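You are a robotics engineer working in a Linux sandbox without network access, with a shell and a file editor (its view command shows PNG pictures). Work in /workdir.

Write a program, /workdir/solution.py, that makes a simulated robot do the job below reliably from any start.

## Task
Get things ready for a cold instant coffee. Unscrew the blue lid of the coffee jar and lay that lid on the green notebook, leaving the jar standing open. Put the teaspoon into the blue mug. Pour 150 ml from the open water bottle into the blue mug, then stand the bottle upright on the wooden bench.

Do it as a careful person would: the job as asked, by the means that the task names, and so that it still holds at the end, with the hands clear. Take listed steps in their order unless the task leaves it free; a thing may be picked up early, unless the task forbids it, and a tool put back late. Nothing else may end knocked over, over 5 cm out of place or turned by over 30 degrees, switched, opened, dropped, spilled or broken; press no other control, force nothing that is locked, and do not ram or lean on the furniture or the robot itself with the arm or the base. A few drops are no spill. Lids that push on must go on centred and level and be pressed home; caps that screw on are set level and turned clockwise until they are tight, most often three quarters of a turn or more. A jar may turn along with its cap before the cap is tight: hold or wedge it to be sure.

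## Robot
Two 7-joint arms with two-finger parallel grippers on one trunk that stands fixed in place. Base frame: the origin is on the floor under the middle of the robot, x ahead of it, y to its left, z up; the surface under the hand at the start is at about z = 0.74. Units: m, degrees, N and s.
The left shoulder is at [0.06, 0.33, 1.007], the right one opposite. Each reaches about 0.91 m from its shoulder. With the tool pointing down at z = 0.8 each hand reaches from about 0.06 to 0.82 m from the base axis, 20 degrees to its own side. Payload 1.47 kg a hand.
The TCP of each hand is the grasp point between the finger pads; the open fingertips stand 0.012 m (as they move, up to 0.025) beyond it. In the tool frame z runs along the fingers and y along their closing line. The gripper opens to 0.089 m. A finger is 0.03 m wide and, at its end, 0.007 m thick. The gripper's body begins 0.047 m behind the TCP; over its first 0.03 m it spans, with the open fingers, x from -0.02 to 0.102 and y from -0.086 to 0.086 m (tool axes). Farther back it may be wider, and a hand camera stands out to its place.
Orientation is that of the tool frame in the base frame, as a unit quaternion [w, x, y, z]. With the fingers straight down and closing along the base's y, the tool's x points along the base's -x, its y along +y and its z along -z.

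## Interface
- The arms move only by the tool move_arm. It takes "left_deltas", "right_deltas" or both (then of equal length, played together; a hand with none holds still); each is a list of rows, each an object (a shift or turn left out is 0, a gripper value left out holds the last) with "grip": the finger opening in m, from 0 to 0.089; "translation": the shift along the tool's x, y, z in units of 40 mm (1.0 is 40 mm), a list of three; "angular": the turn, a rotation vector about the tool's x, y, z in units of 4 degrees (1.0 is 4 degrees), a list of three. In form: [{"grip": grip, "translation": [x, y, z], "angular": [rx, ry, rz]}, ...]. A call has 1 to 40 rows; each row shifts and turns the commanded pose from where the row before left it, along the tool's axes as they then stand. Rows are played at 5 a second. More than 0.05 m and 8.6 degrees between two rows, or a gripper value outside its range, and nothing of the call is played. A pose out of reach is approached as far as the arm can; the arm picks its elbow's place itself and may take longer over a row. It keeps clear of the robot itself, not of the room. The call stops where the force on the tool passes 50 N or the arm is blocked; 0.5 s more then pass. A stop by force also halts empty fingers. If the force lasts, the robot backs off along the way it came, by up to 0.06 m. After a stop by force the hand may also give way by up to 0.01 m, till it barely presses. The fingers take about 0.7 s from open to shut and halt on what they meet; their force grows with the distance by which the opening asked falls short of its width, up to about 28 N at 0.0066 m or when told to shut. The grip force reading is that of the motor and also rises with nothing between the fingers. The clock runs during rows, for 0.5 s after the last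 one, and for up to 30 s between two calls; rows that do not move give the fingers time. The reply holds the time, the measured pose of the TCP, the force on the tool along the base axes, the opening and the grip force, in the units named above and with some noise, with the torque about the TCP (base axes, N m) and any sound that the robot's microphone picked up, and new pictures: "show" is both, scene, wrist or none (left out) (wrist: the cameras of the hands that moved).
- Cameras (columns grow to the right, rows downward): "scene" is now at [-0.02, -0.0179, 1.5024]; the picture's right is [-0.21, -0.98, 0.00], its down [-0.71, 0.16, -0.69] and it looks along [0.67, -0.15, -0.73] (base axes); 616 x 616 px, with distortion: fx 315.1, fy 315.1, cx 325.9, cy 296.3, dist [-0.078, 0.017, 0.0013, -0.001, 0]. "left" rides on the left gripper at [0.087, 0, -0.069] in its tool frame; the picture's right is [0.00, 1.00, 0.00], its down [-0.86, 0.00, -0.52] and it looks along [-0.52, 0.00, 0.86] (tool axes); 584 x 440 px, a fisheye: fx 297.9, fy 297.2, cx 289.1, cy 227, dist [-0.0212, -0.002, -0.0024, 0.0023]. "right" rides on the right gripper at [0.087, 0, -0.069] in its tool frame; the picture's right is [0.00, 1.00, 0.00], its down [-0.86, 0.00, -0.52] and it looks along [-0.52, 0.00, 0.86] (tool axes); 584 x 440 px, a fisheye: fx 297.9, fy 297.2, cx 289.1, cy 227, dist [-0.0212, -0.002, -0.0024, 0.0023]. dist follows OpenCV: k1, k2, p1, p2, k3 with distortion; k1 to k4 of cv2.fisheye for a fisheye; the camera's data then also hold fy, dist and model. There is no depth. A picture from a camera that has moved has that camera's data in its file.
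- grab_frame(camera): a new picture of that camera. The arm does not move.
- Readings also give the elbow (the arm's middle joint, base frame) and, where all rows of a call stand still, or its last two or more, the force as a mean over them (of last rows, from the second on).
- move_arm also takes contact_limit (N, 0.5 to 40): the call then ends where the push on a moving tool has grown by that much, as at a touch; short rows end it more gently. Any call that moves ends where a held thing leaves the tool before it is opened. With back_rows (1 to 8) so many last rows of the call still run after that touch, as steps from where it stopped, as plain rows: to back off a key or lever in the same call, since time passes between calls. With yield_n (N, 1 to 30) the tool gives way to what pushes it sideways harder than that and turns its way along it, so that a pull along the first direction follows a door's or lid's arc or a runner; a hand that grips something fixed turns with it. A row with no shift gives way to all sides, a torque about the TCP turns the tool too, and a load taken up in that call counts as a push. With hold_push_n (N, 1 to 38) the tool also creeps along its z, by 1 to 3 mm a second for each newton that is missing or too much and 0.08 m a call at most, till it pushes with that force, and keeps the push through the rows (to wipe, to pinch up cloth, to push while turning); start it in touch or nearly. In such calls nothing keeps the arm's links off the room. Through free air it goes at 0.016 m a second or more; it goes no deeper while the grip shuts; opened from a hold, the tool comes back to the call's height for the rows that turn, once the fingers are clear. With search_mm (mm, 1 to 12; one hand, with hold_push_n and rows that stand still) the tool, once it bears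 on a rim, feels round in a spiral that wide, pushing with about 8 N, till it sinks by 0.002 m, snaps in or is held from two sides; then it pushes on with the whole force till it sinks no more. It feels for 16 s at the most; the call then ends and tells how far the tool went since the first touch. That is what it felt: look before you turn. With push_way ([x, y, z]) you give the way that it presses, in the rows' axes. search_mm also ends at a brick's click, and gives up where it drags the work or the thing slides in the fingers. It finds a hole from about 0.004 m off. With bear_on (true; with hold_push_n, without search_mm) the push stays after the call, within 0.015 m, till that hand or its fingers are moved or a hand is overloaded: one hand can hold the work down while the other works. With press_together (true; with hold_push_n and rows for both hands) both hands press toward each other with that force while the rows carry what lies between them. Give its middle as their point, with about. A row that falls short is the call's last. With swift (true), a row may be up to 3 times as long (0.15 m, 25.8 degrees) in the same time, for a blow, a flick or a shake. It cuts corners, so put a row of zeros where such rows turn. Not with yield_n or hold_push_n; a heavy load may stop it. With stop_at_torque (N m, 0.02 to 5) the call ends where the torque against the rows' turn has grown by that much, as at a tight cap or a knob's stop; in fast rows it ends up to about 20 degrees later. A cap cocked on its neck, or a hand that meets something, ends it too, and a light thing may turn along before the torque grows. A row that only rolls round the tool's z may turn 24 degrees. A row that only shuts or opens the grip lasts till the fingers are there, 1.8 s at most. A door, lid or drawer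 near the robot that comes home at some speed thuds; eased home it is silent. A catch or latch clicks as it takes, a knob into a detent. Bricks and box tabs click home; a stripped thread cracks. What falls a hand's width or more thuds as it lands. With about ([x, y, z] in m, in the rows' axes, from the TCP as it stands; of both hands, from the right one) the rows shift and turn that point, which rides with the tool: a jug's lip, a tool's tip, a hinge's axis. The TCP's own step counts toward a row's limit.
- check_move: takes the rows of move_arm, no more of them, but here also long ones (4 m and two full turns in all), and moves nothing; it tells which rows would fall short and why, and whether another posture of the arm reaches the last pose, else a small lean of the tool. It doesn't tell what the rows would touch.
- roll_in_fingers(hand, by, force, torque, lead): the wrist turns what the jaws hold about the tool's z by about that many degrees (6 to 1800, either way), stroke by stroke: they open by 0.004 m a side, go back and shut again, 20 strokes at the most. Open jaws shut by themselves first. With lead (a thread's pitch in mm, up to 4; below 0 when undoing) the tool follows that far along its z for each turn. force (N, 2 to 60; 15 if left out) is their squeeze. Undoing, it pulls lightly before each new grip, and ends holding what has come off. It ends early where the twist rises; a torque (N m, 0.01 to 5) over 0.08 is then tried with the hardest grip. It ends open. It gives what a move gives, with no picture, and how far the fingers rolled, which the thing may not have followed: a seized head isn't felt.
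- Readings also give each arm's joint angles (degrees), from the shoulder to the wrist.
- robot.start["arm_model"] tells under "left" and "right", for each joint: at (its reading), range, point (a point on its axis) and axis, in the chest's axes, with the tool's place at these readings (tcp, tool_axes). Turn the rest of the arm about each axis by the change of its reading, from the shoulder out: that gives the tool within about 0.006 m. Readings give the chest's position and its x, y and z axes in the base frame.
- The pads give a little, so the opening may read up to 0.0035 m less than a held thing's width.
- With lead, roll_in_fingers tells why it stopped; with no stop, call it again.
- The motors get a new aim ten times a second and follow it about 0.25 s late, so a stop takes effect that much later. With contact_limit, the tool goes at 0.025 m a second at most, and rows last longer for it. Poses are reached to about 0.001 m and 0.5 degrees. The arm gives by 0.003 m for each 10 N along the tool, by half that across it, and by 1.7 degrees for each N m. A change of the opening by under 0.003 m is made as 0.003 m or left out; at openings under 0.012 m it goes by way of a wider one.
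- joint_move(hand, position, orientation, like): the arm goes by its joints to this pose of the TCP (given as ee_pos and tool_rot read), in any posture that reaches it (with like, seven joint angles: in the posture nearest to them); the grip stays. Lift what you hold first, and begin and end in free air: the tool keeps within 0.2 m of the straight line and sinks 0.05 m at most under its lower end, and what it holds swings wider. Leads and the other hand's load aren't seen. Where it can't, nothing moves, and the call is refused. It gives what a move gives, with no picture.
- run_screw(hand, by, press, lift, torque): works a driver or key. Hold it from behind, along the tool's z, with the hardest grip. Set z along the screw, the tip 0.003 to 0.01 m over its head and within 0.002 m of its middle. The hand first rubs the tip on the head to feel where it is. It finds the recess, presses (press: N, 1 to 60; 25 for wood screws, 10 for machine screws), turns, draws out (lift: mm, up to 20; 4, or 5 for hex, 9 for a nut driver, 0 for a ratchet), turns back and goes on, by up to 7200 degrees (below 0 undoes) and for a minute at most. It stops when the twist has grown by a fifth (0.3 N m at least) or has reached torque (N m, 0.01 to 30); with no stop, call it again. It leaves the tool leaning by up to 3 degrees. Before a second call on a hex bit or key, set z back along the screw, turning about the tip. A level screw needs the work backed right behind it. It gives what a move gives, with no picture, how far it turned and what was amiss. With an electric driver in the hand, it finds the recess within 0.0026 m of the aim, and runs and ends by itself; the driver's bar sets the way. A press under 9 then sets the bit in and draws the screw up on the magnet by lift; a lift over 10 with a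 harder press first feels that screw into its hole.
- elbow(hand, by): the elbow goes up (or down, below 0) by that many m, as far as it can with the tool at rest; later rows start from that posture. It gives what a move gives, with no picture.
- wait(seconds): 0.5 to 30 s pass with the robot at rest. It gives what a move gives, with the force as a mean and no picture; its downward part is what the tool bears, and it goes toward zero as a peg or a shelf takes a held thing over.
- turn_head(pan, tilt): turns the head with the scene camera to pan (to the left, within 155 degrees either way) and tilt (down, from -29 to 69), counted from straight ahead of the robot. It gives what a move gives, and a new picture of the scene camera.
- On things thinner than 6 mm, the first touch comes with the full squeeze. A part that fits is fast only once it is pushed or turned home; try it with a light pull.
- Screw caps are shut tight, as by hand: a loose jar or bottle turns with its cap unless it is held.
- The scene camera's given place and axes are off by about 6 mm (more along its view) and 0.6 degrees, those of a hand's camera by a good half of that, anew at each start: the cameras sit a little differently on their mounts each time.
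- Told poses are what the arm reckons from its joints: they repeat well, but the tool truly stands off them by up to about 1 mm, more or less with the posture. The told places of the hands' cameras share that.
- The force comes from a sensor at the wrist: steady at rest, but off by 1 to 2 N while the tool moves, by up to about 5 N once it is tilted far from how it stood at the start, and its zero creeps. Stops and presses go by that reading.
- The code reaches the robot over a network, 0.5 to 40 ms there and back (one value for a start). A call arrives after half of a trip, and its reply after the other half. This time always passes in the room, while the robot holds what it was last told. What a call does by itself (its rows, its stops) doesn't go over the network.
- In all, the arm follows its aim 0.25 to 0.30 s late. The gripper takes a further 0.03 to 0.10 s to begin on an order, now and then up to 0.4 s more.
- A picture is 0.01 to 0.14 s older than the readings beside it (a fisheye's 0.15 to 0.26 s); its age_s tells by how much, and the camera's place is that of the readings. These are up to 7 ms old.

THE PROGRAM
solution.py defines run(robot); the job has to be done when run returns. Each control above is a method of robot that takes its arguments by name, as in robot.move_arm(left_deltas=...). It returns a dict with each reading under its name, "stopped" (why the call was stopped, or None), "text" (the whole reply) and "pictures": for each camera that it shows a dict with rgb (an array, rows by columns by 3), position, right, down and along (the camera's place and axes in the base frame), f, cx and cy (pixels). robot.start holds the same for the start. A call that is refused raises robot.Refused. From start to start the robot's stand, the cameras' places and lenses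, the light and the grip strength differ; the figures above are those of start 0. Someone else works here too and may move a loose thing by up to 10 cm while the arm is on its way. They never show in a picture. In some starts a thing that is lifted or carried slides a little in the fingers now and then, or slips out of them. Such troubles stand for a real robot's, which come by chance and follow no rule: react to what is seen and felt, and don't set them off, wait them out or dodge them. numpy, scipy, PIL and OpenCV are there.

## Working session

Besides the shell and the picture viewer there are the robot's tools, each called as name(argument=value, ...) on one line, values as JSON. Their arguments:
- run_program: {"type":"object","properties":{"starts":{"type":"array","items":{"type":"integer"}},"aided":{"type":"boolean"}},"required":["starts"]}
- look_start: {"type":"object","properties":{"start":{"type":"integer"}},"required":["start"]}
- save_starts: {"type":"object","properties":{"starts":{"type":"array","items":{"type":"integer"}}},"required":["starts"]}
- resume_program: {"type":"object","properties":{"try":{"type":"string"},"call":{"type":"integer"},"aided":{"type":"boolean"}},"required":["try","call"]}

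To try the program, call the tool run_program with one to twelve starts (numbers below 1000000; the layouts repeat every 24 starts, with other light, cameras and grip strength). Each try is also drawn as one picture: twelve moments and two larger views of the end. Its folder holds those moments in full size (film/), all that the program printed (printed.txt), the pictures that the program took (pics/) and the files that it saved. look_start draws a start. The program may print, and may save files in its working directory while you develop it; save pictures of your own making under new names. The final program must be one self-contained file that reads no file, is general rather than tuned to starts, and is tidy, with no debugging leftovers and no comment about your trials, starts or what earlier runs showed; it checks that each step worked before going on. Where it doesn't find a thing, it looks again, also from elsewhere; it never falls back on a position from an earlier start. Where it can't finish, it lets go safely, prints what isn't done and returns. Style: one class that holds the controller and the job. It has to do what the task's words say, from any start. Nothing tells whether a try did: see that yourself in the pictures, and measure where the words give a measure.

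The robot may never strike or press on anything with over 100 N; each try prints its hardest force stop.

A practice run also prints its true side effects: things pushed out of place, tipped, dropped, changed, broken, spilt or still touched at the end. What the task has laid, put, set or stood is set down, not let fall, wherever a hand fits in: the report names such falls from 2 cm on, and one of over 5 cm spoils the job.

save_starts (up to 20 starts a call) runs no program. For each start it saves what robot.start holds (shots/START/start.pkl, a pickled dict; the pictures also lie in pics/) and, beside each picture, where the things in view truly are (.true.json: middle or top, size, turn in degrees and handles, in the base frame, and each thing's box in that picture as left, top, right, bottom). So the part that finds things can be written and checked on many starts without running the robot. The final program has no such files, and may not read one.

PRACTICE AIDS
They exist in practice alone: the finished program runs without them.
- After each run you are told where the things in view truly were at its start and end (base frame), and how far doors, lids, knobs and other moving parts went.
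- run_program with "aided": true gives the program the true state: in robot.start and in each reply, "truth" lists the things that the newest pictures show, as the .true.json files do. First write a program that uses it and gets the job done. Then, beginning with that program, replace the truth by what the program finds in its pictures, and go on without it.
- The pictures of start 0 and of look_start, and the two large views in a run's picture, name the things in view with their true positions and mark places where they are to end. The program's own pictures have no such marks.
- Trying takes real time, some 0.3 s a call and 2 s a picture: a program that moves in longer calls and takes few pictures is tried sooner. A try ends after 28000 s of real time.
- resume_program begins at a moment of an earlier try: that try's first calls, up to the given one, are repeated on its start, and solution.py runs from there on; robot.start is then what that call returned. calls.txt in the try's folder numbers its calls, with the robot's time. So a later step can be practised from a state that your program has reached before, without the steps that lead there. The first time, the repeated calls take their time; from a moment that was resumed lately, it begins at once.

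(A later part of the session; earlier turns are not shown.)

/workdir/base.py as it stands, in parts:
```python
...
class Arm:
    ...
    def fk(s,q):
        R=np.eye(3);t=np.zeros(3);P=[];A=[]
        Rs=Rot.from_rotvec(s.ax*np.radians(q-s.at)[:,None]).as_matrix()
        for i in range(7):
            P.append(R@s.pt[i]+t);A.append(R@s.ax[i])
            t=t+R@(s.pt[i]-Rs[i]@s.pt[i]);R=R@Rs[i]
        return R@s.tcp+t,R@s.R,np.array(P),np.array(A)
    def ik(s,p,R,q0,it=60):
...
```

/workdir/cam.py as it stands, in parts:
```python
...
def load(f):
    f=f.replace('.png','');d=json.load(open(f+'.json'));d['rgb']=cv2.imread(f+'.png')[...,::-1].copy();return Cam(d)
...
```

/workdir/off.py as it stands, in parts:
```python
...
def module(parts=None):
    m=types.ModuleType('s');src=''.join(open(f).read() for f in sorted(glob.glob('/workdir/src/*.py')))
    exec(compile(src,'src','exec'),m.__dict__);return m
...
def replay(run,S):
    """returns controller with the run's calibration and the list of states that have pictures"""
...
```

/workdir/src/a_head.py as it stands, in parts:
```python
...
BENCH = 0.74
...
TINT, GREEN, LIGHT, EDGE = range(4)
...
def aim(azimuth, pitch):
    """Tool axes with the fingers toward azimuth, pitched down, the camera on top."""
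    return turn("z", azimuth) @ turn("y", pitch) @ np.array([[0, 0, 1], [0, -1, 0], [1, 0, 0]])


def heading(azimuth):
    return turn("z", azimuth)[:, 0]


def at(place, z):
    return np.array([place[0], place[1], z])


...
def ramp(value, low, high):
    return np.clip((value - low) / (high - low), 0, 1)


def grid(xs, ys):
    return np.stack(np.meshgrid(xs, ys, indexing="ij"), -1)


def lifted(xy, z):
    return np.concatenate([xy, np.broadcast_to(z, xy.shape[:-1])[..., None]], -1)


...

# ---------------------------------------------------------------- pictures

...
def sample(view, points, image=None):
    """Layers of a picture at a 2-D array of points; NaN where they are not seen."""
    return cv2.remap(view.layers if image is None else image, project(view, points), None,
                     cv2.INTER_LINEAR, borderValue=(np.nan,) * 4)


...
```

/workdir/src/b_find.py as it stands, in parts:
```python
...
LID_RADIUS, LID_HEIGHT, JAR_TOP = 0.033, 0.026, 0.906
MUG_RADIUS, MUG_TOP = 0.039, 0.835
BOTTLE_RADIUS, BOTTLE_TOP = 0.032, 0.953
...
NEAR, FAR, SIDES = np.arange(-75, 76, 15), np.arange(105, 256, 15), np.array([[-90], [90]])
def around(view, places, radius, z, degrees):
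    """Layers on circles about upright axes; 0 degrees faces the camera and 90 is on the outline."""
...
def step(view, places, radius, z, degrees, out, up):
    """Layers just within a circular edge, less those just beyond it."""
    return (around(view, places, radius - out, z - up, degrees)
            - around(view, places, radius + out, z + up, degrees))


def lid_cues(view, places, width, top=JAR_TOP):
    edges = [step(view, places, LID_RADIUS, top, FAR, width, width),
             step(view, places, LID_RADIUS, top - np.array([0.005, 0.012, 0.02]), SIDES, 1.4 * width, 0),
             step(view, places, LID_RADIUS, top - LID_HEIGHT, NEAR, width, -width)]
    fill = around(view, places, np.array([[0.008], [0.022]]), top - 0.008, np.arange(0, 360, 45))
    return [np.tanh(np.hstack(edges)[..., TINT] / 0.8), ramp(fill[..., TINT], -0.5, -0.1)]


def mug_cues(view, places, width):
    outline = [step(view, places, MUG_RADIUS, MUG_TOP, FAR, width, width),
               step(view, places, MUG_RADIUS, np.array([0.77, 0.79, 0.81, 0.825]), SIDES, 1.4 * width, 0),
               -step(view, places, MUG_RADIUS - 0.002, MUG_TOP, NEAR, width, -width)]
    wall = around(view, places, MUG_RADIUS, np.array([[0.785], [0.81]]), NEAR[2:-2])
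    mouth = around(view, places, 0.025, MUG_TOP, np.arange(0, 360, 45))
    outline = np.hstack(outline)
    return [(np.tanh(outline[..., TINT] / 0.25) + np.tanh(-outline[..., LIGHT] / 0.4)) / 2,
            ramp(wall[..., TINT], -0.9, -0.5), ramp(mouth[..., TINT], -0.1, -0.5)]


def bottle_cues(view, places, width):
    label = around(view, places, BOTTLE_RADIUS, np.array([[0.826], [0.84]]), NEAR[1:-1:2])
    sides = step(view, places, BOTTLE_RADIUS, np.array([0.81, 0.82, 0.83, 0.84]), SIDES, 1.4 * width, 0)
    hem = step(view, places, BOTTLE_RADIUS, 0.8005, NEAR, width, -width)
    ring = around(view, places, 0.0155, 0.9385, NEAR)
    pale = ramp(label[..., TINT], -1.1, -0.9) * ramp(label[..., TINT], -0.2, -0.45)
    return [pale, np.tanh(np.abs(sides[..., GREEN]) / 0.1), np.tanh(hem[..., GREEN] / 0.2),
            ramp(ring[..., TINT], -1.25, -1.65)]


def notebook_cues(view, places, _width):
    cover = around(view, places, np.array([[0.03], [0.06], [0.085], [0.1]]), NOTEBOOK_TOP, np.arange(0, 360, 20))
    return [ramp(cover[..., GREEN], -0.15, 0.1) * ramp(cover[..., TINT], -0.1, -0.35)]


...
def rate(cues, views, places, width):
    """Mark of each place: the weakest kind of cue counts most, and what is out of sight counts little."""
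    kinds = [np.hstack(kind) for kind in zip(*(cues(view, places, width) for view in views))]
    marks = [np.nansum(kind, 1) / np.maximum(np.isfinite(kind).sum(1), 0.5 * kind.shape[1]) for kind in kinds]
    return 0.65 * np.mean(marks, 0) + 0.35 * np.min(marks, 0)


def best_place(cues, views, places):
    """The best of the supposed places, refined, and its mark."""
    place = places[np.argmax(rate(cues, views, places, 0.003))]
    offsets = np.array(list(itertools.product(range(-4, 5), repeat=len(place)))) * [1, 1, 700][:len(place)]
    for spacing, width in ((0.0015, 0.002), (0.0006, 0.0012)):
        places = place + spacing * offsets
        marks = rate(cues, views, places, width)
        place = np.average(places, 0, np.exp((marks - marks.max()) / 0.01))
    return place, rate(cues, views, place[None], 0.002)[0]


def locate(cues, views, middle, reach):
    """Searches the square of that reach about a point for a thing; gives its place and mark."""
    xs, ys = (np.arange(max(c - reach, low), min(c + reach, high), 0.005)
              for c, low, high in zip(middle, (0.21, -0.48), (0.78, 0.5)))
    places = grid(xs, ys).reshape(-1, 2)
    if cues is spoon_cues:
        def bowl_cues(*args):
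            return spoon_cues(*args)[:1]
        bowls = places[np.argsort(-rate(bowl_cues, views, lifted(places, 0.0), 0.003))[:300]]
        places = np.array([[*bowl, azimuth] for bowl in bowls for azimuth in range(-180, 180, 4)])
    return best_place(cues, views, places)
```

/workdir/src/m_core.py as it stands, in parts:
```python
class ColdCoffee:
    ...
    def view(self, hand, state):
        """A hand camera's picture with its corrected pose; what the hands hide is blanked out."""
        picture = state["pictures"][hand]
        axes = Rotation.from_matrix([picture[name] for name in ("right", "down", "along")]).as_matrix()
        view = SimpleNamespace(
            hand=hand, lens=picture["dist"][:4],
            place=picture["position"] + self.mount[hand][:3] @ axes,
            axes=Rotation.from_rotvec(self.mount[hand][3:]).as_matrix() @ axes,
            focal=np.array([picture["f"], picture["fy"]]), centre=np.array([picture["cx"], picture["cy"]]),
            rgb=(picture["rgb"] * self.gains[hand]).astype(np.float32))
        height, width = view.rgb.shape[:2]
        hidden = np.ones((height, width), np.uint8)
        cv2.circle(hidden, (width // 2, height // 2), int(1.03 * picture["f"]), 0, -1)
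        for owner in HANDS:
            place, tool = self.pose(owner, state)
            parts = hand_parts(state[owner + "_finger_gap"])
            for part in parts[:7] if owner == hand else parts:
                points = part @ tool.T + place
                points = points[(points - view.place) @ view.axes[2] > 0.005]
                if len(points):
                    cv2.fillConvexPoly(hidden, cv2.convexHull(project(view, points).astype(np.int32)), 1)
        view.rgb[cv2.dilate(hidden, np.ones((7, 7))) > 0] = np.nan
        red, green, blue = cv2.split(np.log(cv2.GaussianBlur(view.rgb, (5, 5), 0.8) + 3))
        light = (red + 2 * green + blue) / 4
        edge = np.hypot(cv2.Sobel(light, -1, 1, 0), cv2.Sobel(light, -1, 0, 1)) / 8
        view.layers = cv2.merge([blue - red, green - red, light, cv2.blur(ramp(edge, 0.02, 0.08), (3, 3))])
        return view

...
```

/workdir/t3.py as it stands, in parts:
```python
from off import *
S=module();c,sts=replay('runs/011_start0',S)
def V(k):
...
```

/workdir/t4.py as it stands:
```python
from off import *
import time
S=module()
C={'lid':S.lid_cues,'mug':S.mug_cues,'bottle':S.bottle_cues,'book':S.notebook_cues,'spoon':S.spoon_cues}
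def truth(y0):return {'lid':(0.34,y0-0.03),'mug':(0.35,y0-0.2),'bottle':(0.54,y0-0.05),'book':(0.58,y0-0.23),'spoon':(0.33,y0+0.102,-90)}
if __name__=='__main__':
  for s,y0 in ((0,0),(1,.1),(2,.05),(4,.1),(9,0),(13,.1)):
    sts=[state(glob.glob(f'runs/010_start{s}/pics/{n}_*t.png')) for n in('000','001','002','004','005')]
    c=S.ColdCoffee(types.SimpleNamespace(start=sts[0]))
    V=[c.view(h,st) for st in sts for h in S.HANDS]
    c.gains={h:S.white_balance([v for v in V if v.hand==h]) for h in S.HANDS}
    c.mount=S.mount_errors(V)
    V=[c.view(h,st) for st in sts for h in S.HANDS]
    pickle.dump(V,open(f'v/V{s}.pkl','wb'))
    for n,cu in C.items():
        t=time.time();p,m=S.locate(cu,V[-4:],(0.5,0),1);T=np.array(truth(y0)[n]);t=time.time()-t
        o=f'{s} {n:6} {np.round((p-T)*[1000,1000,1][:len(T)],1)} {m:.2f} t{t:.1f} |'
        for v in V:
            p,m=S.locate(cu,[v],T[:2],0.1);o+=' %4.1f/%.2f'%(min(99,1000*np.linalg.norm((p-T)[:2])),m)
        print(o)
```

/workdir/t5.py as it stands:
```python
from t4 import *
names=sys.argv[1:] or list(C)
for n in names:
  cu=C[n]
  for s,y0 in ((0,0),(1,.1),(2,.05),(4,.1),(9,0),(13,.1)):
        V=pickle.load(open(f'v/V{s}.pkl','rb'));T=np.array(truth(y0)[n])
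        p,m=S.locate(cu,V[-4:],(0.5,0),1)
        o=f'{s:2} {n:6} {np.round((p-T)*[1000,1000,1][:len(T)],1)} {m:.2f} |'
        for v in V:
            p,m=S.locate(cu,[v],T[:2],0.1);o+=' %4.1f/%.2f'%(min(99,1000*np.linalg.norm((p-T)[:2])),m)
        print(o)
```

```bash
cd /workdir && python3 - <<'E'
s=open('src/b_find.py').read()
old=s[s.index('def mug_cues'):s.index('def bottle_cues')]
new='''def mug_cues(view, places, width):
    outline = [step(view, places, MUG_RADIUS + 0.0005, MUG_TOP, FAR, width, width),
               step(view, places, MUG_RADIUS + 0.0005, np.array([0.78, 0.795, 0.81, 0.825]), SIDES, 1.4 * width, 0)]
    rim = step(view, places, MUG_RADIUS - 0.0015, MUG_TOP, NEAR, width, -width)
    wall = around(view, places, MUG_RADIUS, np.array([[0.785], [0.81]]), NEAR[2:-2])
    mouth = around(view, places, 0.025, MUG_TOP, np.arange(0, 360, 45))
    return [np.tanh(np.hstack(outline)[..., TINT] / 0.35), np.tanh((rim[..., LIGHT] - 0.5 * rim[..., TINT]) / 0.8),
            ramp(wall[..., TINT], -1.0, -0.6), ramp(mouth[..., TINT], -0.1, -0.5)]


'''
s=s.replace(old,new)
open('src/b_find.py','w').write(s)
E
python3 t5.py mug
cat > t6.py <<'E'
from t4 import *
c,sts=replay('runs/011_start0',S)
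for k,st in enumerate(sts[4:]):
    h=list(st['pictures'])[0];v=c.view(h,st);o=f'{k:2} {h:5}'
    for n in('lid','mug','bottle','spoon'):
        T=np.array(truth(0)[n]);p,m=S.locate(C[n],[v],T[:2],0.04)
        o+=f' | {n} d={np.linalg.norm(v.place[:2]-T[:2]):.2f} '+'%5.1f %5.1f /%.2f'%(*(1000*(p-T)[:2]),m)
    print(o)
E
python3 t6.py
```

```text
 0 mug    [ 0.9 -1.1] 0.69 |  2.9/0.85 54.2/0.39 84.6/0.23  0.3/0.68 99.0/0.23 70.6/0.38  3.1/0.84 53.8/0.43  2.6/0.79  1.4/0.71
 1 mug    [ 418.2 -298. ] 0.37 |  6.6/0.56 70.3/0.38  6.0/0.81  2.9/0.62 99.0/0.41  3.1/0.56  4.9/0.66  3.1/0.61  5.9/0.71  3.0/0.57
 2 mug    [-1.1 -1.4] 0.77 |  2.7/0.82  2.7/0.53  5.0/0.60  0.6/0.62 99.0/0.41  0.8/0.68  1.8/0.81  1.3/0.74  3.6/0.82  1.7/0.79
 4 mug    [ 414.6 -175.9] 0.39 |  7.2/0.59 58.6/0.49  5.6/0.75 75.6/0.45 99.0/0.42  2.2/0.51  4.6/0.66  2.6/0.55  7.0/0.62  2.2/0.59
 9 mug    [ 0.8 -1.5] 0.67 |  5.2/0.85 82.2/0.40 62.1/0.22 58.1/0.38 99.0/0.21 69.6/0.38  3.8/0.83 52.5/0.44  3.3/0.79  1.5/0.73
13 mug    [160.3 -32.4] 0.36 |  6.3/0.67  1.5/0.52  6.5/0.80 55.1/0.43 99.0/0.37  2.5/0.51  5.4/0.72  3.0/0.57  5.6/0.70  2.7/0.57
 0 right | lid d=0.31   0.0   0.0 /0.79 | mug d=0.20  -1.1  24.2 /0.31 | bottle d=0.21   0.7   0.7 /0.33 | spoon d=0.42  14.1 -12.6 /0.44
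 1 right | lid d=0.29  -4.3   1.0 /0.78 | mug d=0.20  -0.6  34.1 /0.37 | bottle d=0.19   0.9   1.5 /0.49 | spoon d=0.40  14.6 -15.3 /0.57
 2 right | lid d=0.29 -15.5  14.9 /0.81 | mug d=0.19  31.1  41.2 /0.27 | bottle d=0.19   0.8   2.6 /0.26 | spoon d=0.40   7.7   4.9 /0.40
 3 right | lid d=0.38 -16.5  27.7 /0.77 | mug d=0.24  -0.4  -0.6 /0.59 | bottle d=0.30   0.6  -5.6 /0.42 | spoon d=0.50 -37.8 -43.2 /0.40
 4 right | lid d=0.37 -10.8  28.1 /0.78 | mug d=0.22  -1.5  -2.0 /0.68 | bottle d=0.32   1.9   3.6 /0.31 | spoon d=0.49  13.5   5.3 /0.44
 5 right | lid d=0.35   1.7  -1.8 /0.76 | mug d=0.19   0.4  -2.6 /0.82 | bottle d=0.32   1.1   1.7 /0.36 | spoon d=0.48  17.1 -14.6 /0.43
 6 right | lid d=0.22   1.7   0.1 /0.86 | mug d=0.06  -0.2  -2.2 /0.68 | bottle d=0.25  21.8  30.3 /0.27 | spoon d=0.35  29.0  12.8 /0.38
 7 right | lid d=0.16  -1.2  -0.6 /0.84 | mug d=0.01  38.8 -45.8 /0.26 | bottle d=0.24   4.0   0.9 /0.34 | spoon d=0.30 -41.3 -37.6 /0.40
 8 right | lid d=0.23   2.6  -2.5 /0.81 | mug d=0.09   0.3  -1.8 /0.65 | bottle d=0.22   1.3  -0.6 /0.45 | spoon d=0.35   9.6  -1.2 /0.42
 9 left  | lid d=0.19  -1.7  -7.6 /0.78 | mug d=0.36 -21.7  22.6 /0.34 | bottle d=0.29   5.2  -2.5 /0.75 | spoon d=0.06   8.6  -5.5 /0.23
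10 left  | lid d=0.26 -40.0 -40.0 /0.00 | mug d=0.43 -40.0 -40.0 /0.00 | bottle d=0.34  -4.6 -17.9 /0.33 | spoon d=0.12   8.1   3.2 /0.69
11 left  | lid d=0.22 -40.0 -40.0 /0.00 | mug d=0.39 -40.0 -40.0 /0.00 | bottle d=0.32 -40.4  35.7 /0.01 | spoon d=0.08  -0.2   1.5 /0.79
12 left  | lid d=0.27 -40.0 -40.0 /0.00 | mug d=0.43  -4.3  -6.7 /0.67 | bottle d=0.29   0.8  -4.2 /0.34 | spoon d=0.15   4.2   9.5 /0.66
13 left  | lid d=0.27 -40.0 -40.0 /0.00 | mug d=0.43 -47.0 -13.7 /0.34 | bottle d=0.37  16.7 -29.7 /0.36 | spoon d=0.13   0.9   0.8 /0.87
```

```bash
cd /workdir && cat > t7.py <<'E'
from t4 import *
import warnings;warnings.simplefilter('ignore')
np.set_printoptions(precision=2)
c,sts=replay('runs/011_start0',S)
sets=[('011',0,[c.view(list(st['pictures'])[0],st) for st in sts[4:14]])]+[(s,y0,pickle.load(open(f'v/V{s}.pkl','rb'))[-4:]) for s,y0 in((1,.1),(2,.05),(13,.1))]
for name,y0,V in sets:
  for k,v in enumerate(V):
    o=f'{name} {k} {v.hand[0]}'
    T=np.array([truth(y0)['mug']])+[0,-0.001]
    o+=' mug '+str(np.array([np.nanmean(g) for g in S.mug_cues(v,T,0.003)]))
    o+=' wall %.2f mouth %.2f'%(np.nanmedian(S.around(v,T,0.039,np.array([[0.785],[0.81]]),S.NEAR[2:-2])[...,0]),np.nanmedian(S.around(v,T,0.025,0.835,np.arange(0,360,45))[...,0]))
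    T=np.array([truth(y0)['bottle']])
    o+=' | bot '+str(np.array([np.nanmean(g) for g in S.bottle_cues(v,T,0.002)]))
    o+=' label '+str(np.nanmedian(S.around(v,T,0.032,np.array([[0.826],[0.84]]),S.NEAR[1:-1:2])[0],0)[:3])+' ring '+str(np.nanmedian(S.around(v,T,0.0155,0.9385,S.NEAR)[0],0)[:3])
    print(o)
E
python3 t7.py
```

```text
011 0 r mug [0.48 0.66  nan 1.  ] wall nan mouth -0.83 | bot [0.07 0.22 0.6  1.  ] label [-1.16 -0.34  4.12] ring [-3.18 -0.58  3.77]
011 1 r mug [0.5  0.29 1.    nan] wall -0.15 mouth nan | bot [0.31 0.4  0.59 0.98] label [-1.04 -0.32  4.45] ring [-3.1  -0.55  3.92]
011 2 r mug [0.3 nan nan nan] wall nan mouth nan | bot [0.23 0.64 0.84  nan] label [-1.06 -0.33  4.28] ring [nan nan nan]
011 3 r mug [0.13 0.93 1.   1.  ] wall 0.43 mouth -0.90 | bot [0.17 0.55 0.66 0.91] label [-1.07 -0.36  4.34] ring [-2.6  -0.57  3.93]
011 4 r mug [0.23 0.95 1.   1.  ] wall 0.39 mouth -0.89 | bot [0.24 0.56 0.46 0.5 ] label [-1.07 -0.36  4.42] ring [-1.39 -0.36  4.75]
011 5 r mug [0.65 0.79 1.   1.  ] wall 0.18 mouth -0.86 | bot [0.08 0.68 0.26 0.91] label [-1.14 -0.38  4.31] ring [-2.58 -0.56  4.06]
011 6 r mug [0.31 0.23 0.8  1.  ] wall -0.57 mouth -0.99 | bot [0.35 0.55 0.42  nan] label [-1.04 -0.34  4.48] ring [nan nan nan]
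011 7 r mug [ 0.29 -0.28  0.07  1.  ] wall -0.97 mouth -1.01 | bot [0.4  0.81 0.48  nan] label [-1.06 -0.34  4.46] ring [nan nan nan]
011 8 r mug [0.33 0.14 0.98 1.  ] wall -0.58 mouth -0.94 | bot [0.25 0.62 0.47 0.88] label [-1.07 -0.36  4.52] ring [-1.92 -0.46  4.42]
011 9 l mug [ 0.11 -0.06  0.11  1.  ] wall -1.28 mouth -1.01 | bot [0.7  0.77 0.56 0.85] label [-0.83 -0.23  4.7 ] ring [-1.74 -0.46  4.01]
1 0 l mug [ 0.55 -0.43  1.    1.  ] wall 0.16 mouth -1.05 | bot [0.8  0.78 0.75 0.91] label [-0.67 -0.17  5.15] ring [-2.13 -0.39  4.44]
1 1 r mug [ 0.71 -0.47  1.    1.  ] wall -0.09 mouth -1.01 | bot [0.66 0.55 0.61  nan] label [-0.81 -0.23  4.96] ring [nan nan nan]
1 2 l mug [ 0.55 -0.34  1.    1.  ] wall 0.27 mouth -1.00 | bot [0.8  0.86 0.78 1.  ] label [-0.66 -0.17  5.16] ring [-2.2  -0.4   4.36]
1 3 r mug [ 0.64 -0.44  1.    0.96] wall 0.03 mouth -1.03 | bot [0.63 0.56 0.57 0.99] label [-0.88 -0.26  4.79] ring [-1.93 -0.44  4.32]
2 0 l mug [0.8  0.69 1.   1.  ] wall 0.46 mouth -0.90 | bot [0.8  0.68 0.7   nan] label [-0.69 -0.18  5.16] ring [nan nan nan]
2 1 r mug [0.48 0.8  0.95 1.  ] wall -0.50 mouth -1.04 | bot [0.65 0.44 0.62  nan] label [-0.79 -0.24  4.93] ring [nan nan nan]
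2 2 l mug [0.64 0.78 1.   1.  ] wall 0.57 mouth -0.86 | bot [0.81 0.77 0.78 1.  ] label [-0.69 -0.19  5.14] ring [-2.21 -0.44  4.18]
2 3 r mug [0.54 0.7  1.   1.  ] wall -0.30 mouth -0.98 | bot [0.65 0.47 0.61 0.99] label [-0.83 -0.26  4.77] ring [-2.19 -0.47  4.16]
13 0 l mug [ 0.75 -0.65  1.    1.  ] wall 0.30 mouth -0.91 | bot [0.81 0.75 0.72 0.96] label [-0.7  -0.18  5.24] ring [-1.87 -0.38  4.72]
13 1 r mug [ 0.71 -0.41  1.    0.96] wall -0.22 mouth -1.08 | bot [0.63 0.53 0.65  nan] label [-0.79 -0.24  4.91] ring [nan nan nan]
13 2 l mug [ 0.71 -0.59  1.    1.  ] wall 0.41 mouth -0.87 | bot [0.84 0.83 0.74 0.99] label [-0.7  -0.18  5.23] ring [-1.99 -0.4   4.77]
13 3 r mug [ 0.65 -0.46  1.    0.99] wall -0.07 mouth -1.09 | bot [0.57 0.54 0.62 0.85] label [-0.96 -0.29  4.63] ring [-1.81 -0.41  4.38]
```

```bash
cd /workdir && python3 - <<'E'
s=open('src/b_find.py').read()
old=s[s.index('def mug_cues'):s.index('def notebook_cues')]
new='''def mug_cues(view, places, width):
    outline = [step(view, places, MUG_RADIUS + 0.0005, MUG_TOP, FAR, width, width),
               step(view, places, MUG_RADIUS + 0.0005, np.array([0.78, 0.795, 0.81, 0.825]), SIDES, 1.4 * width, 0)]
    rim = step(view, places, MUG_RADIUS - 0.003, MUG_TOP, NEAR, width, -width)
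    wall = around(view, places, MUG_RADIUS, np.array([[0.785], [0.81]]), NEAR[2:-2])
    mouth = around(view, places, 0.025, MUG_TOP, np.arange(0, 360, 45))
    return [np.tanh(np.hstack(outline)[..., TINT] / 0.35), np.tanh(-rim[..., TINT] / 0.5),
            ramp(wall[..., TINT], -1.0, -0.6), ramp(mouth[..., TINT], -0.1, -0.5)]


def bottle_cues(view, places, width):
    ring = around(view, places, 0.0155, 0.9385, NEAR)
    beside = [around(view, places, 0.0155 + 3 * width, 0.9385, SIDES), around(view, places, 0.017, 0.927, NEAR[3:-3])]
    orange = np.hstack([ramp(ring[..., TINT], -1.3, -1.7), ramp(np.hstack(beside)[..., TINT], -1.7, -1.3)])
    hem = step(view, places, BOTTLE_RADIUS, 0.8005, NEAR, width, -width)
    sides = step(view, places, BOTTLE_RADIUS, np.array([0.81, 0.82, 0.83, 0.84]), SIDES, 1.4 * width, 0)
    label = around(view, places, BOTTLE_RADIUS, np.array([[0.826], [0.84]]), NEAR[1:-1:2])
    return [2 * orange - 1, np.tanh(hem[..., GREEN] / 0.15),
            np.tanh(np.abs(sides[..., GREEN]) / 0.1 + np.abs(sides[..., LIGHT]) / 0.4),
            ramp(label[..., TINT], -1.35, -0.95) * ramp(label[..., TINT], -0.2, -0.45)]


'''
s=s.replace(old,new)
old=s[s.index('def best_place'):s.index('def locate')]
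new='''def best_place(cues, views, places):
    """The best of the supposed places, refined, and its mark."""
    marks = rate(cues, views, places, 0.003)
    size = places.shape[1]
    offsets = np.array(list(itertools.product(range(-2, 3), repeat=size))) * [1, 1, 700][:size]
    for kept, spacing, width in ((16, 0.0017, 0.002), (4, 0.0008, 0.0013), (1, 0.0004, 0.0013)):
        places = (places[np.argsort(-marks)[:kept], None] + spacing * offsets).reshape(-1, size)
        marks = rate(cues, views, places, width)
    place = np.average(places, 0, np.exp((marks - marks.max()) / 0.01))
    return place, rate(cues, views, place[None], 0.002)[0]


'''
s=s.replace(old,new)
open('src/b_find.py','w').write(s)
E
python3 t5.py mug bottle; python3 t6.py | cut -c1-115
```

```text
 0 mug    [-1.6 -1.4] 0.81 |  0.0/0.87  0.9/0.87 91.7/0.23  2.0/0.86 99.0/0.23  1.2/0.68  1.8/0.86  1.7/0.69  1.4/0.82  2.2/0.82
 1 mug    [ 0.  -2.2] 0.72 |  4.6/0.61  2.7/0.73  5.2/0.79  1.9/0.83 99.0/0.48  1.9/0.72  4.9/0.71  1.1/0.82  5.4/0.73  1.4/0.76
 2 mug    [-2.3 -1. ] 0.79 |  1.4/0.83  1.7/0.89  4.5/0.57  2.3/0.76 99.0/0.50  2.8/0.77  3.6/0.84  2.5/0.79  4.6/0.75  2.7/0.86
 4 mug    [-1.6 -1.8] 0.71 |  3.0/0.68  2.8/0.65  5.1/0.75  1.1/0.83 99.0/0.48  3.1/0.74  5.5/0.70  2.4/0.83  4.9/0.68  2.5/0.76
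 9 mug    [-2.6 -0.8] 0.80 |  2.2/0.87  1.3/0.89 83.7/0.23  1.8/0.83 99.0/0.21  1.9/0.67  2.9/0.86  2.1/0.66  1.9/0.82  2.4/0.82
13 mug    [ 0.5 -1.9] 0.77 |  3.2/0.75  1.4/0.79  7.0/0.79  0.8/0.85 99.0/0.47  1.6/0.73  1.6/0.77  2.2/0.79  3.3/0.75  1.7/0.78
 0 bottle [ 1.8 -0.1] 0.77 |  3.7/0.46  2.4/0.44  0.9/0.90  1.7/0.79  2.1/0.42  2.2/0.68  0.8/0.43  2.5/0.68  0.8/0.86  2.2/0.70
 1 bottle [0.8 0.6] 0.82 |  0.7/0.47  1.1/0.80  1.7/0.91  1.6/0.82  1.2/0.85  3.3/0.32  1.1/0.88 32.6/0.45  1.1/0.90  0.2/0.75
 2 bottle [-0.4 -0. ] 0.81 |  2.2/0.95  1.2/0.93  1.1/0.88  0.8/0.83  1.8/0.40  2.6/0.37 19.9/0.44  1.2/0.69  1.0/0.88  0.9/0.77
 4 bottle [0.1 0.8] 0.81 |  1.7/0.88  1.3/0.87  0.4/0.91  1.2/0.81  0.9/0.86 14.0/0.28  1.0/0.86 34.3/0.44  0.9/0.86  0.2/0.76
 9 bottle [ 0.8 -0.7] 0.78 |  0.9/0.88  0.8/0.80  0.7/0.89  1.7/0.79  5.1/0.39  0.9/0.66  0.7/0.43  1.6/0.72  0.7/0.87  1.3/0.71
13 bottle [0.1 0.9] 0.80 |  1.4/0.92  0.8/0.86  1.5/0.89  0.3/0.75  1.8/0.82  0.8/0.37  1.6/0.88 31.7/0.43  1.3/0.89  0.8/0.73
 0 right | lid d=0.31   0.1   0.0 /0.79 | mug d=0.20  -1.4  -0.9 /0.38 | bottle d=0.21   0.1   0.7 /0.67 | spoon d=
 1 right | lid d=0.29  -5.1   0.9 /0.77 | mug d=0.20   0.1  21.8 /0.36 | bottle d=0.19   0.1   0.8 /0.77 | spoon d=
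 2 right | lid d=0.29 -16.6  15.9 /0.81 | mug d=0.19  36.7  41.9 /0.16 | bottle d=0.19   1.7   1.7 /0.73 | spoon d=
 3 right | lid d=0.38 -28.5  43.4 /0.77 | mug d=0.24  -4.2   1.2 /0.67 | bottle d=0.30   0.3   1.7 /0.75 | spoon d=
 4 right | lid d=0.37 -19.9  44.2 /0.79 | mug d=0.22  -3.3  -0.4 /0.71 | bottle d=0.32   1.6   2.8 /0.60 | spoon d=
 5 right | lid d=0.35   1.8  -1.0 /0.76 | mug d=0.19  -0.6  -1.8 /0.85 | bottle d=0.32   2.0   2.9 /0.56 | spoon d=
 6 right | lid d=0.22   1.6   0.2 /0.86 | mug d=0.06  -0.6  -2.1 /0.70 | bottle d=0.25   3.3  -0.0 /0.39 | spoon d=
 7 right | lid d=0.16  -1.2  -0.3 /0.84 | mug d=0.01  -0.6  -0.1 /0.56 | bottle d=0.24   4.2   0.2 /0.42 | spoon d=
 8 right | lid d=0.23   3.2  -2.2 /0.81 | mug d=0.09  -1.5  -0.9 /0.69 | bottle d=0.22   2.2  -0.3 /0.71 | spoon d=
 9 left  | lid d=0.19  -1.8  -9.2 /0.79 | mug d=0.36 -26.0 -25.9 /0.33 | bottle d=0.29   3.4  -3.0 /0.80 | spoon d=
10 left  | lid d=0.26 -45.0 -45.0 /0.00 | mug d=0.43 -45.0 -45.0 /0.00 | bottle d=0.34   3.3  -3.3 /0.40 | spoon d=
11 left  | lid d=0.22 -45.0 -45.0 /0.00 | mug d=0.39 -45.0 -45.0 /0.00 | bottle d=0.32 -42.5  39.9 /0.00 | spoon d=
12 left  | lid d=0.27  -5.0  15.0 /0.00 | mug d=0.43  -4.8 -11.7 /0.59 | bottle d=0.29   0.3  -3.5 /0.38 | spoon d=
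13 left  | lid d=0.27 -45.0 -45.0 /0.00 | mug d=0.43 -18.2  39.3 /0.29 | bottle d=0.37   9.2  -8.3 /0.43 | spoon d=
```

```bash
cd /workdir && cat > k3.py <<'E'
from off import *
from base import Arm
S=module()
np.set_printoptions(precision=0)
s0=pickle.load(open('shots/0/start.pkl','rb'))
A={h:Arm(s0['arm_model'][h],np.array(s0['chest position']),s0['chest axes']) for h in('left','right')}
def family(h,p,R,q0):
    a=A[h];rng=a.rng.copy();a.rng=a.rng.copy();a.rng[6]=[-400,400];a.rng[3]=[-3,200]
    out=[]
    q=a.ik(p,R,q0,200)
    if q is not None:
      for sgn in(1,-1):
        r=q.copy();prev=None
        for i in range(40):
            x,Q,P,Ax=a.fk(r);J=np.vstack([np.cross(Ax,x-P).T,Ax.T]);n=np.linalg.svd(J)[2][-1]
            n*=sgn if prev is None else np.sign(n@prev);prev=n
            out.append((P[3].copy(),r.copy()))
            r=a.ik(p,R,r+n*6)
            if r is None:break
    a.rng=rng
    return out
if __name__=='__main__':
  for y0 in(0,0.1):
    for az in(-60,-75,-90,-105,-120):
        for back in(0,0.11):
            R=S.aim(az,2);p=np.array([0.34,y0-0.03,0.812])-back*R[:,2]
            f=family('left',p,R,[14.5,-14.9,-26.2,136.1,48.8,76.8,-120.7])
            if not f: print(y0,az,back,'none');continue
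            e,q=max(f,key=lambda t:t[0][2]);ok=[t for t in f if t[1][6]>-170 and t[1][3]<174]
            b=max(ok,key=lambda t:t[0][2]) if ok else None
            print(y0,az,back,'top',q,e*100,'| within limits',None if b is None else (b[1],b[0]*100))
E
python3 k3.py
```

```text
0 -60 0 top [  44.   27.   -1.  160.  163.   94. -181.] [ 19.  21. 125.] | within limits None
0 -60 0.11 top [  25.   27.   -3.  175.  141.  106. -192.] [ 22.  26. 125.] | within limits None
0 -75 0 top [  34.   28.   -4.  154.  136.   91. -180.] [ 21.  23. 124.] | within limits (array([  68.,   33.,  -32.,  156.,  146.,  101., -169.]), array([ 16.,  16., 123.]))
0 -75 0.11 top [   7.   25.   -2.  163.  110.   92. -188.] [ 23.  31. 125.] | within limits (array([  74.,   47.,  -52.,  167.,  136.,  127., -168.]), array([ 16.,  11., 118.]))
0 -90 0 top [  26.   31.   -3.  145.  113.   88. -175.] [ 24.  25. 123.] | within limits (array([  54.,   35.,  -29.,  146.,  121.,  101., -170.]), array([ 20.,  18., 122.]))
0 -90 0.11 top [   3.   29.   -2.  149.   92.   89. -178.] [ 25.  32. 124.] | within limits (array([  65.,   54.,  -57.,  151.,  114.,  130., -170.]), array([ 21.,  12., 116.]))
0 -105 0 top [  20.   35.    0.  134.   95.   87. -169.] [ 26.  26. 122.] | within limits (array([  20.,   35.,    0.,  134.,   95.,   87., -169.]), array([ 26.,  26., 122.]))
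0 -105 0.11 top [   2.   35.    0.  133.   77.   91. -168.] [ 27.  32. 122.] | within limits (array([   2.,   35.,    0.,  133.,   77.,   91., -168.]), array([ 27.,  32., 122.]))
0 -120 0 top [  19.   40.    1.  122.   79.   91. -163.] [ 28.  25. 120.] | within limits (array([  19.,   40.,    1.,  122.,   79.,   91., -163.]), array([ 28.,  25., 120.]))
0 -120 0.11 top [   3.   43.    3.  115.   65.   95. -160.] [ 30.  32. 119.] | within limits (array([   3.,   43.,    3.,  115.,   65.,   95., -160.]), array([ 30.,  32., 119.]))
0.1 -60 0 top [  20.   26.   -5.  167.  135.   99. -188.] [ 23.  27. 125.] | within limits (array([  67.,   35.,  -37.,  170.,  154.,  113., -170.]), array([ 17.,  16., 122.]))
0.1 -60 0.11 top [ -25.   27.   -0.  173.   95.   90. -199.] [ 22.  41. 124.] | within limits None
0.1 -75 0 top [   7.   27.   -1.  158.  111.   90. -185.] [ 24.  31. 124.] | within limits (array([  67.,   44.,  -49.,  162.,  131.,  120., -169.]), array([ 19.,  14., 120.]))
0.1 -75 0.11 top [ -24.   26.    0.  161.   82.   87. -186.] [ 22.  40. 125.] | within limits (array([ -98.,   56.,   57.,  165.,   52.,   41., -168.]), array([  7.,  59., 115.]))
0.1 -90 0 top [   4.   29.   -1.  149.   93.   88. -178.] [ 25.  32. 124.] | within limits (array([  66.,   54.,  -56.,  151.,  116.,  129., -169.]), array([ 20.,  11., 116.]))
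0.1 -90 0.11 top [ -20.   29.    1.  147.   71.   89. -176.] [ 24.  39. 124.] | within limits (array([ -56.,   35.,   34.,  148.,   61.,   72., -170.]), array([ 20.,  48., 122.]))
0.1 -105 0 top [   3.   33.    0.  138.   78.   90. -172.] [ 26.  32. 122.] | within limits (array([ -12.,   35.,   16.,  138.,   74.,   82., -170.]), array([ 27.,  36., 122.]))
0.1 -105 0.11 top [ -15.   36.    1.  131.   61.   94. -168.] [ 27.  38. 121.] | within limits (array([ -15.,   36.,    1.,  131.,   61.,   94., -168.]), array([ 27.,  38., 121.]))
0.1 -120 0 top [   4.   38.    2.  126.   65.   93. -166.] [ 28.  31. 120.] | within limits (array([   4.,   38.,    2.,  126.,   65.,   93., -166.]), array([ 28.,  31., 120.]))
0.1 -120 0.11 top [  -9.   43.    1.  115.   53.  101. -162.] [ 30.  37. 118.] | within limits (array([  -9.,   43.,    1.,  115.,   53.,  101., -162.]), array([ 30.,  37., 118.]))
```

```bash
cd /workdir && python3 - <<'E'
s=open('src/b_find.py').read()
s=s.replace("step(view, places, LID_RADIUS, top, FAR, width, width),","step(view, places, LID_RADIUS, top, FAR if view.place[2] > top else NEAR, width, width),")
s+='''

def handle_azimuth(views, mug):
    """Where the mug's handle points: its blue bow lies in a plane through the mug's axis."""
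    azimuths = np.arange(-180, 180, 5)
    bow = np.array([[0.052, 0.818], [0.062, 0.815], [0.069, 0.807], [0.072, 0.795], [0.069, 0.783], [0.06, 0.773]])
    points = np.array([[at(mug, z) + r * heading(azimuth) for r, z in bow] for azimuth in azimuths])
    blue = np.hstack([ramp(sample(view, points)[..., TINT], -0.9, -0.4) for view in views])
    return azimuths[np.argmax(np.nansum(blue, 1) / (np.isfinite(blue).sum(1) + 3))]


def clutter(views):
    """Middles of the 1 cm cells of the bench that are not bare wood."""
    points = lifted(grid(np.arange(0.22, 0.78, 0.002), np.arange(-0.5, 0.6, 0.002)), BENCH + 0.01)
    layers = np.array([sample(view, points) for view in views])
    bare = (np.abs(layers[..., TINT] + 1.25) < 0.35) & (layers[..., EDGE] < 0.35)
    covered = bare.sum(0) < 0.35 * np.isfinite(layers[..., EDGE]).sum(0)
    cells = cv2.blur(covered.astype(np.float32), (15, 15))[2::5, 2::5] > 0.55
    return points[2::5, 2::5][cells][:, :2]


CUES = {"jar": lid_cues, "mug": mug_cues, "bottle": bottle_cues, "notebook": notebook_cues, "spoon": spoon_cues}
'''
open('src/b_find.py','w').write(s)
E
cat > t8.py <<'E'
from t4 import *
ims=[]
for s,y0 in ((0,0),(2,.05),(13,.1)):
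    V=pickle.load(open(f'v/V{s}.pkl','rb'))
    V=V[:4]+V[-4:]
    print(S.handle_azimuth(V,np.array(truth(y0)['mug'])),[S.handle_azimuth([v],np.array(truth(y0)['mug'])) for v in V])
    P=S.lifted(S.grid(np.arange(0.78,0.2,-0.001),np.arange(0.6,-0.5,-0.001)),0.75)
    im=np.nan_to_num(np.nanmedian([S.sample(v,P,v.rgb) for v in V],0));im=(255*np.clip(im/255,0,1)**0.6).astype(np.uint8)[...,::-1].copy()
    for x,y in S.clutter(V):cv2.circle(im,(int((0.6-y)*1000),int((0.78-x)*1000)),2,(0,0,255),-1)
    ims.append(im)
cv2.imwrite('v/a.png',np.vstack(ims))
E
python3 t8.py 2>&1 | grep -v -i warn
```

```text
-90 [np.int64(85), np.int64(-90), np.int64(65), np.int64(-95), np.int64(60), np.int64(-95), np.int64(65), np.int64(-90)]
-95 [np.int64(85), np.int64(-95), np.int64(75), np.int64(-95), np.int64(75), np.int64(-95), np.int64(70), np.int64(-90)]
-90 [np.int64(70), np.int64(-90), np.int64(110), np.int64(-90), np.int64(65), np.int64(-95), np.int64(90), np.int64(-95)]
```

View /workdir/v/a.png

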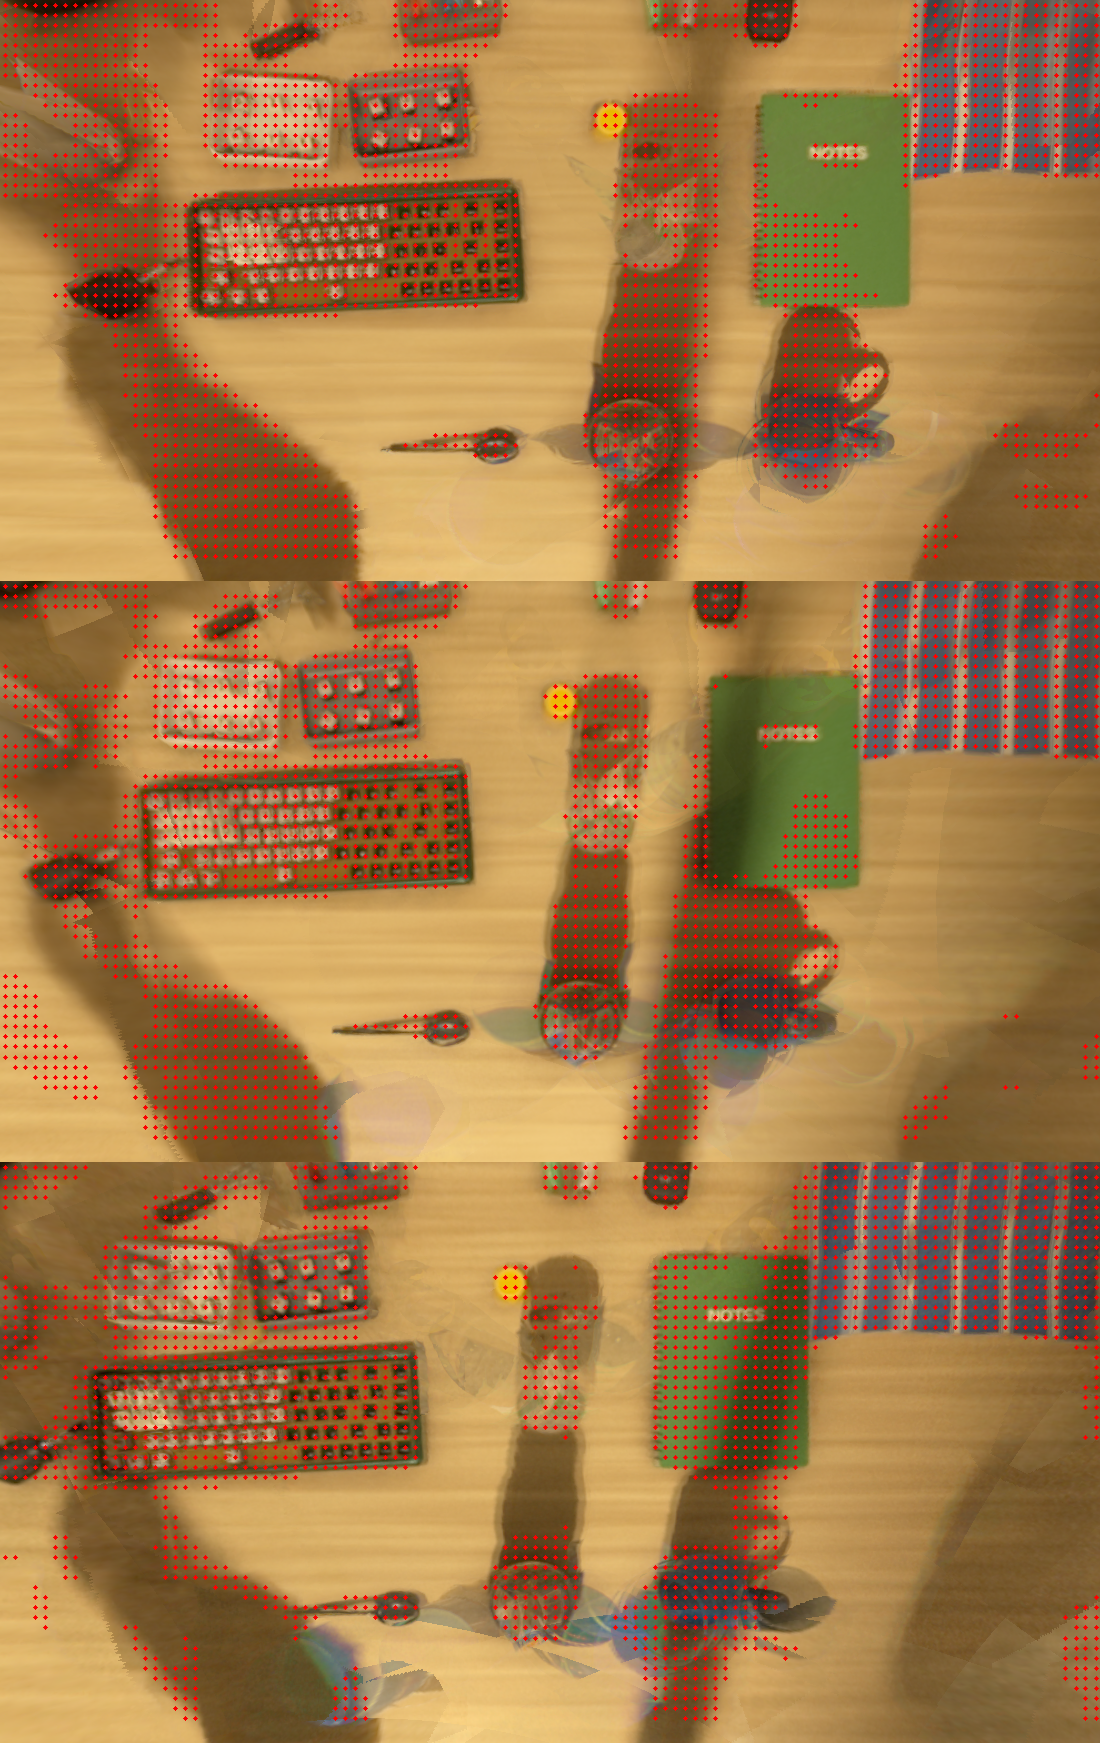

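```bash
cd /workdir && python3 - <<'E'
s=open('src/b_find.py').read()
old=s[s.index("    blue = np.hstack([ramp(sample"):s.index("CUES = {")]
new='''    blue = np.hstack([ramp(sample(view, points)[..., TINT], -1.0, -0.3) for view in views])
    marks = blue - np.maximum(np.roll(blue, 4, 0), np.roll(blue, -4, 0))
    return azimuths[np.argmax(np.nansum(marks, 1) / (np.isfinite(marks).sum(1) + 3))]


def clutter(views):
    """Middles of the 1 cm cells of the bench where edges crowd in all pictures: low things lie there."""
    points = lifted(grid(np.arange(0.22, 0.78, 0.002), np.arange(-0.5, 0.6, 0.002)), BENCH + 0.015)
    crowding = []
    for view in views:
        light = cv2.blur(np.log(np.exp(sample(view, points)[..., LIGHT]) + 25), (2, 2))
        edges = np.hypot(*np.gradient(light)) > 0.05
        crowding.append(cv2.blur(np.where(np.isfinite(light), edges, np.nan), (11, 11)))
    crowding = np.array(crowding)[:, 2::5, 2::5]
    return points[2::5, 2::5][(crowding > 0.33).sum(0) > 0.6 * np.isfinite(crowding).sum(0) + 0.5][:, :2]


'''
s=s.replace(old,new)
s=s.replace("crowding.append(cv2.blur(np.where(np.isfinite(light), edges, np.nan), (11, 11)))","crowding.append(np.where(np.isfinite(light), cv2.blur(1.0 * edges, (11, 11)), np.nan))")
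open('src/b_find.py','w').write(s)
E
python3 t8.py 2>&1 | grep -v -i warn; python3 -c "
import cv2;i=cv2.imread('/workdir/v/a.png');cv2.imwrite('/workdir/v/a.png',cv2.resize(i,None,fx=0.7,fy=0.7,interpolation=cv2.INTER_AREA))"
```

```text
-90 [np.int64(-120), np.int64(-90), np.int64(65), np.int64(-95), np.int64(-140), np.int64(-95), np.int64(-135), np.int64(-25)]
-95 [np.int64(-90), np.int64(-90), np.int64(-180), np.int64(-95), np.int64(70), np.int64(-95), np.int64(-135), np.int64(-40)]
-90 [np.int64(-85), np.int64(-180), np.int64(115), np.int64(-90), np.int64(-90), np.int64(-90), np.int64(-90), np.int64(-95)]
```

View /workdir/v/a.png

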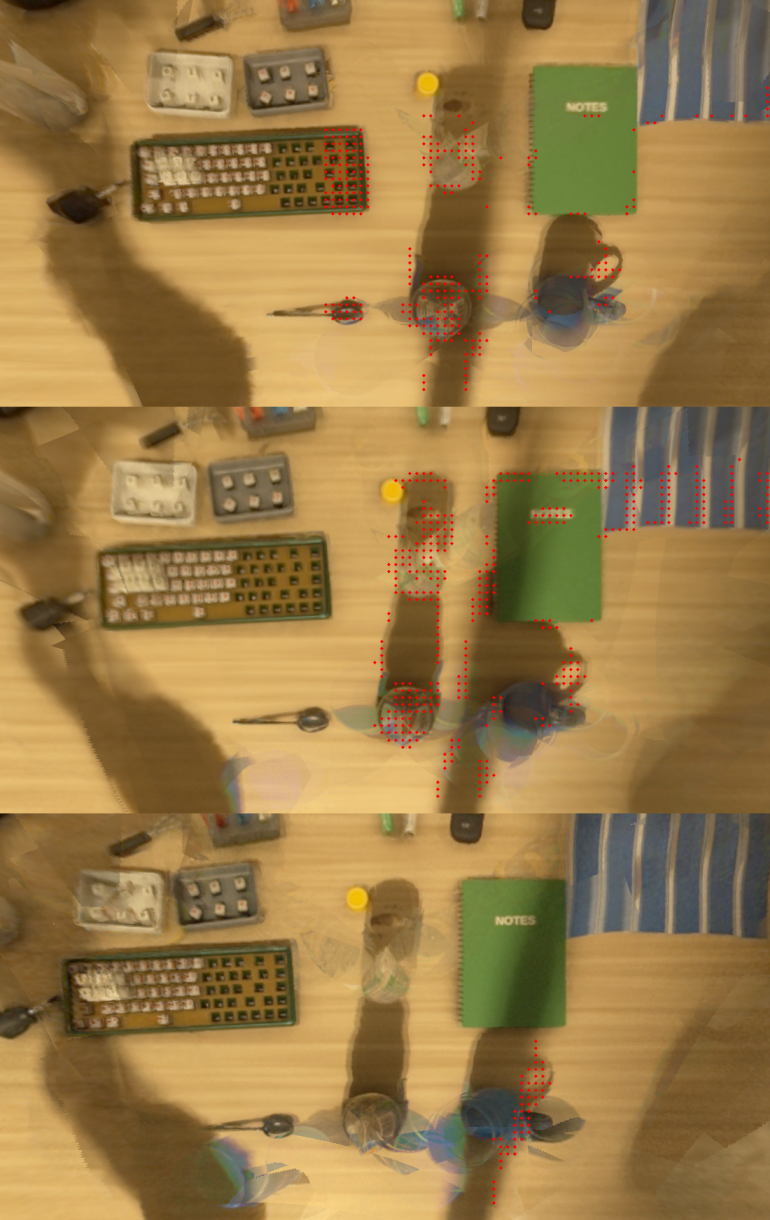

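```bash
cd /workdir && python3 - <<'E'
s=open('src/b_find.py').read()
s=s.replace("light = cv2.blur(np.log(np.exp(sample(view, points)[..., LIGHT]) + 25), (2, 2))","light = np.log(np.exp(sample(view, points)[..., LIGHT]) + 25)")
s=s.replace("cv2.blur(1.0 * edges, (11, 11))","cv2.blur(1.0 * edges, (17, 17))").replace("> 0.05\n","> 0.06\n").replace("crowding > 0.33","crowding > 0.3")
open('src/b_find.py','w').write(s)
s=open('src/m_core.py').read()
s=s.replace("        view.layers = cv2.merge([blue - red, green - red, light, cv2.blur(ramp(edge, 0.02, 0.08), (3, 3))])","        edge = cv2.GaussianBlur(ramp(edge, 0.02, 0.08), (3, 3), 0)\n        view.layers = cv2.merge([blue - red, green - red, light, edge])")
open('src/m_core.py','w').write(s)
E
python3 t4.py | grep spoon; python3 t8.py 2>&1 | grep -v -i warn | cut -c1-5; python3 -c "
import cv2;i=cv2.imread('/workdir/v/a.png');cv2.imwrite('/workdir/v/a.png',cv2.resize(i,None,fx=0.7,fy=0.7,interpolation=cv2.INTER_AREA))"
```

```text
0 spoon  [7.5 2.3 3.2] 0.70 t2.1 |  8.4/0.92  5.5/0.73  9.6/0.92 10.3/0.76  8.8/0.90 12.3/0.39  8.9/0.90 11.6/0.62 10.1/0.91 16.8/0.63
1 spoon  [ 8.5 -0.3  4.3] 0.49 t1.8 |  1.4/0.83  7.9/0.58  8.4/0.65 57.7/0.51 10.3/0.81 99.0/0.53  9.3/0.76 76.3/0.46  9.2/0.91 77.3/0.42
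2 spoon  [7.8 4.7 5.4] 0.64 t1.8 |  5.5/0.91  6.1/0.79  7.3/0.88 32.4/0.58  7.0/0.89 99.0/0.49  6.9/0.91 91.7/0.60  7.3/0.94 91.1/0.52
4 spoon  [6.9 2.2 4.3] 0.50 t2.0 |  6.4/0.83  5.8/0.61  8.6/0.81 55.4/0.55  8.1/0.89 99.0/0.54  8.6/0.77 75.7/0.46  8.0/0.90 43.4/0.44
9 spoon  [8.6 4.8 4.2] 0.70 t1.8 |  8.3/0.93  1.8/0.75  8.8/0.91 10.7/0.71  8.8/0.91  9.9/0.38  9.2/0.90 12.9/0.60  9.5/0.88 15.6/0.64
13 spoon  [7.7 0.4 5.4] 0.47 t2.0 |  8.1/0.83 10.6/0.71  6.9/0.57 21.6/0.45  7.0/0.51 99.0/0.51 10.0/0.69 75.6/0.40  8.3/0.91 77.6/0.41
-90 [
-95 [
-90 [
```

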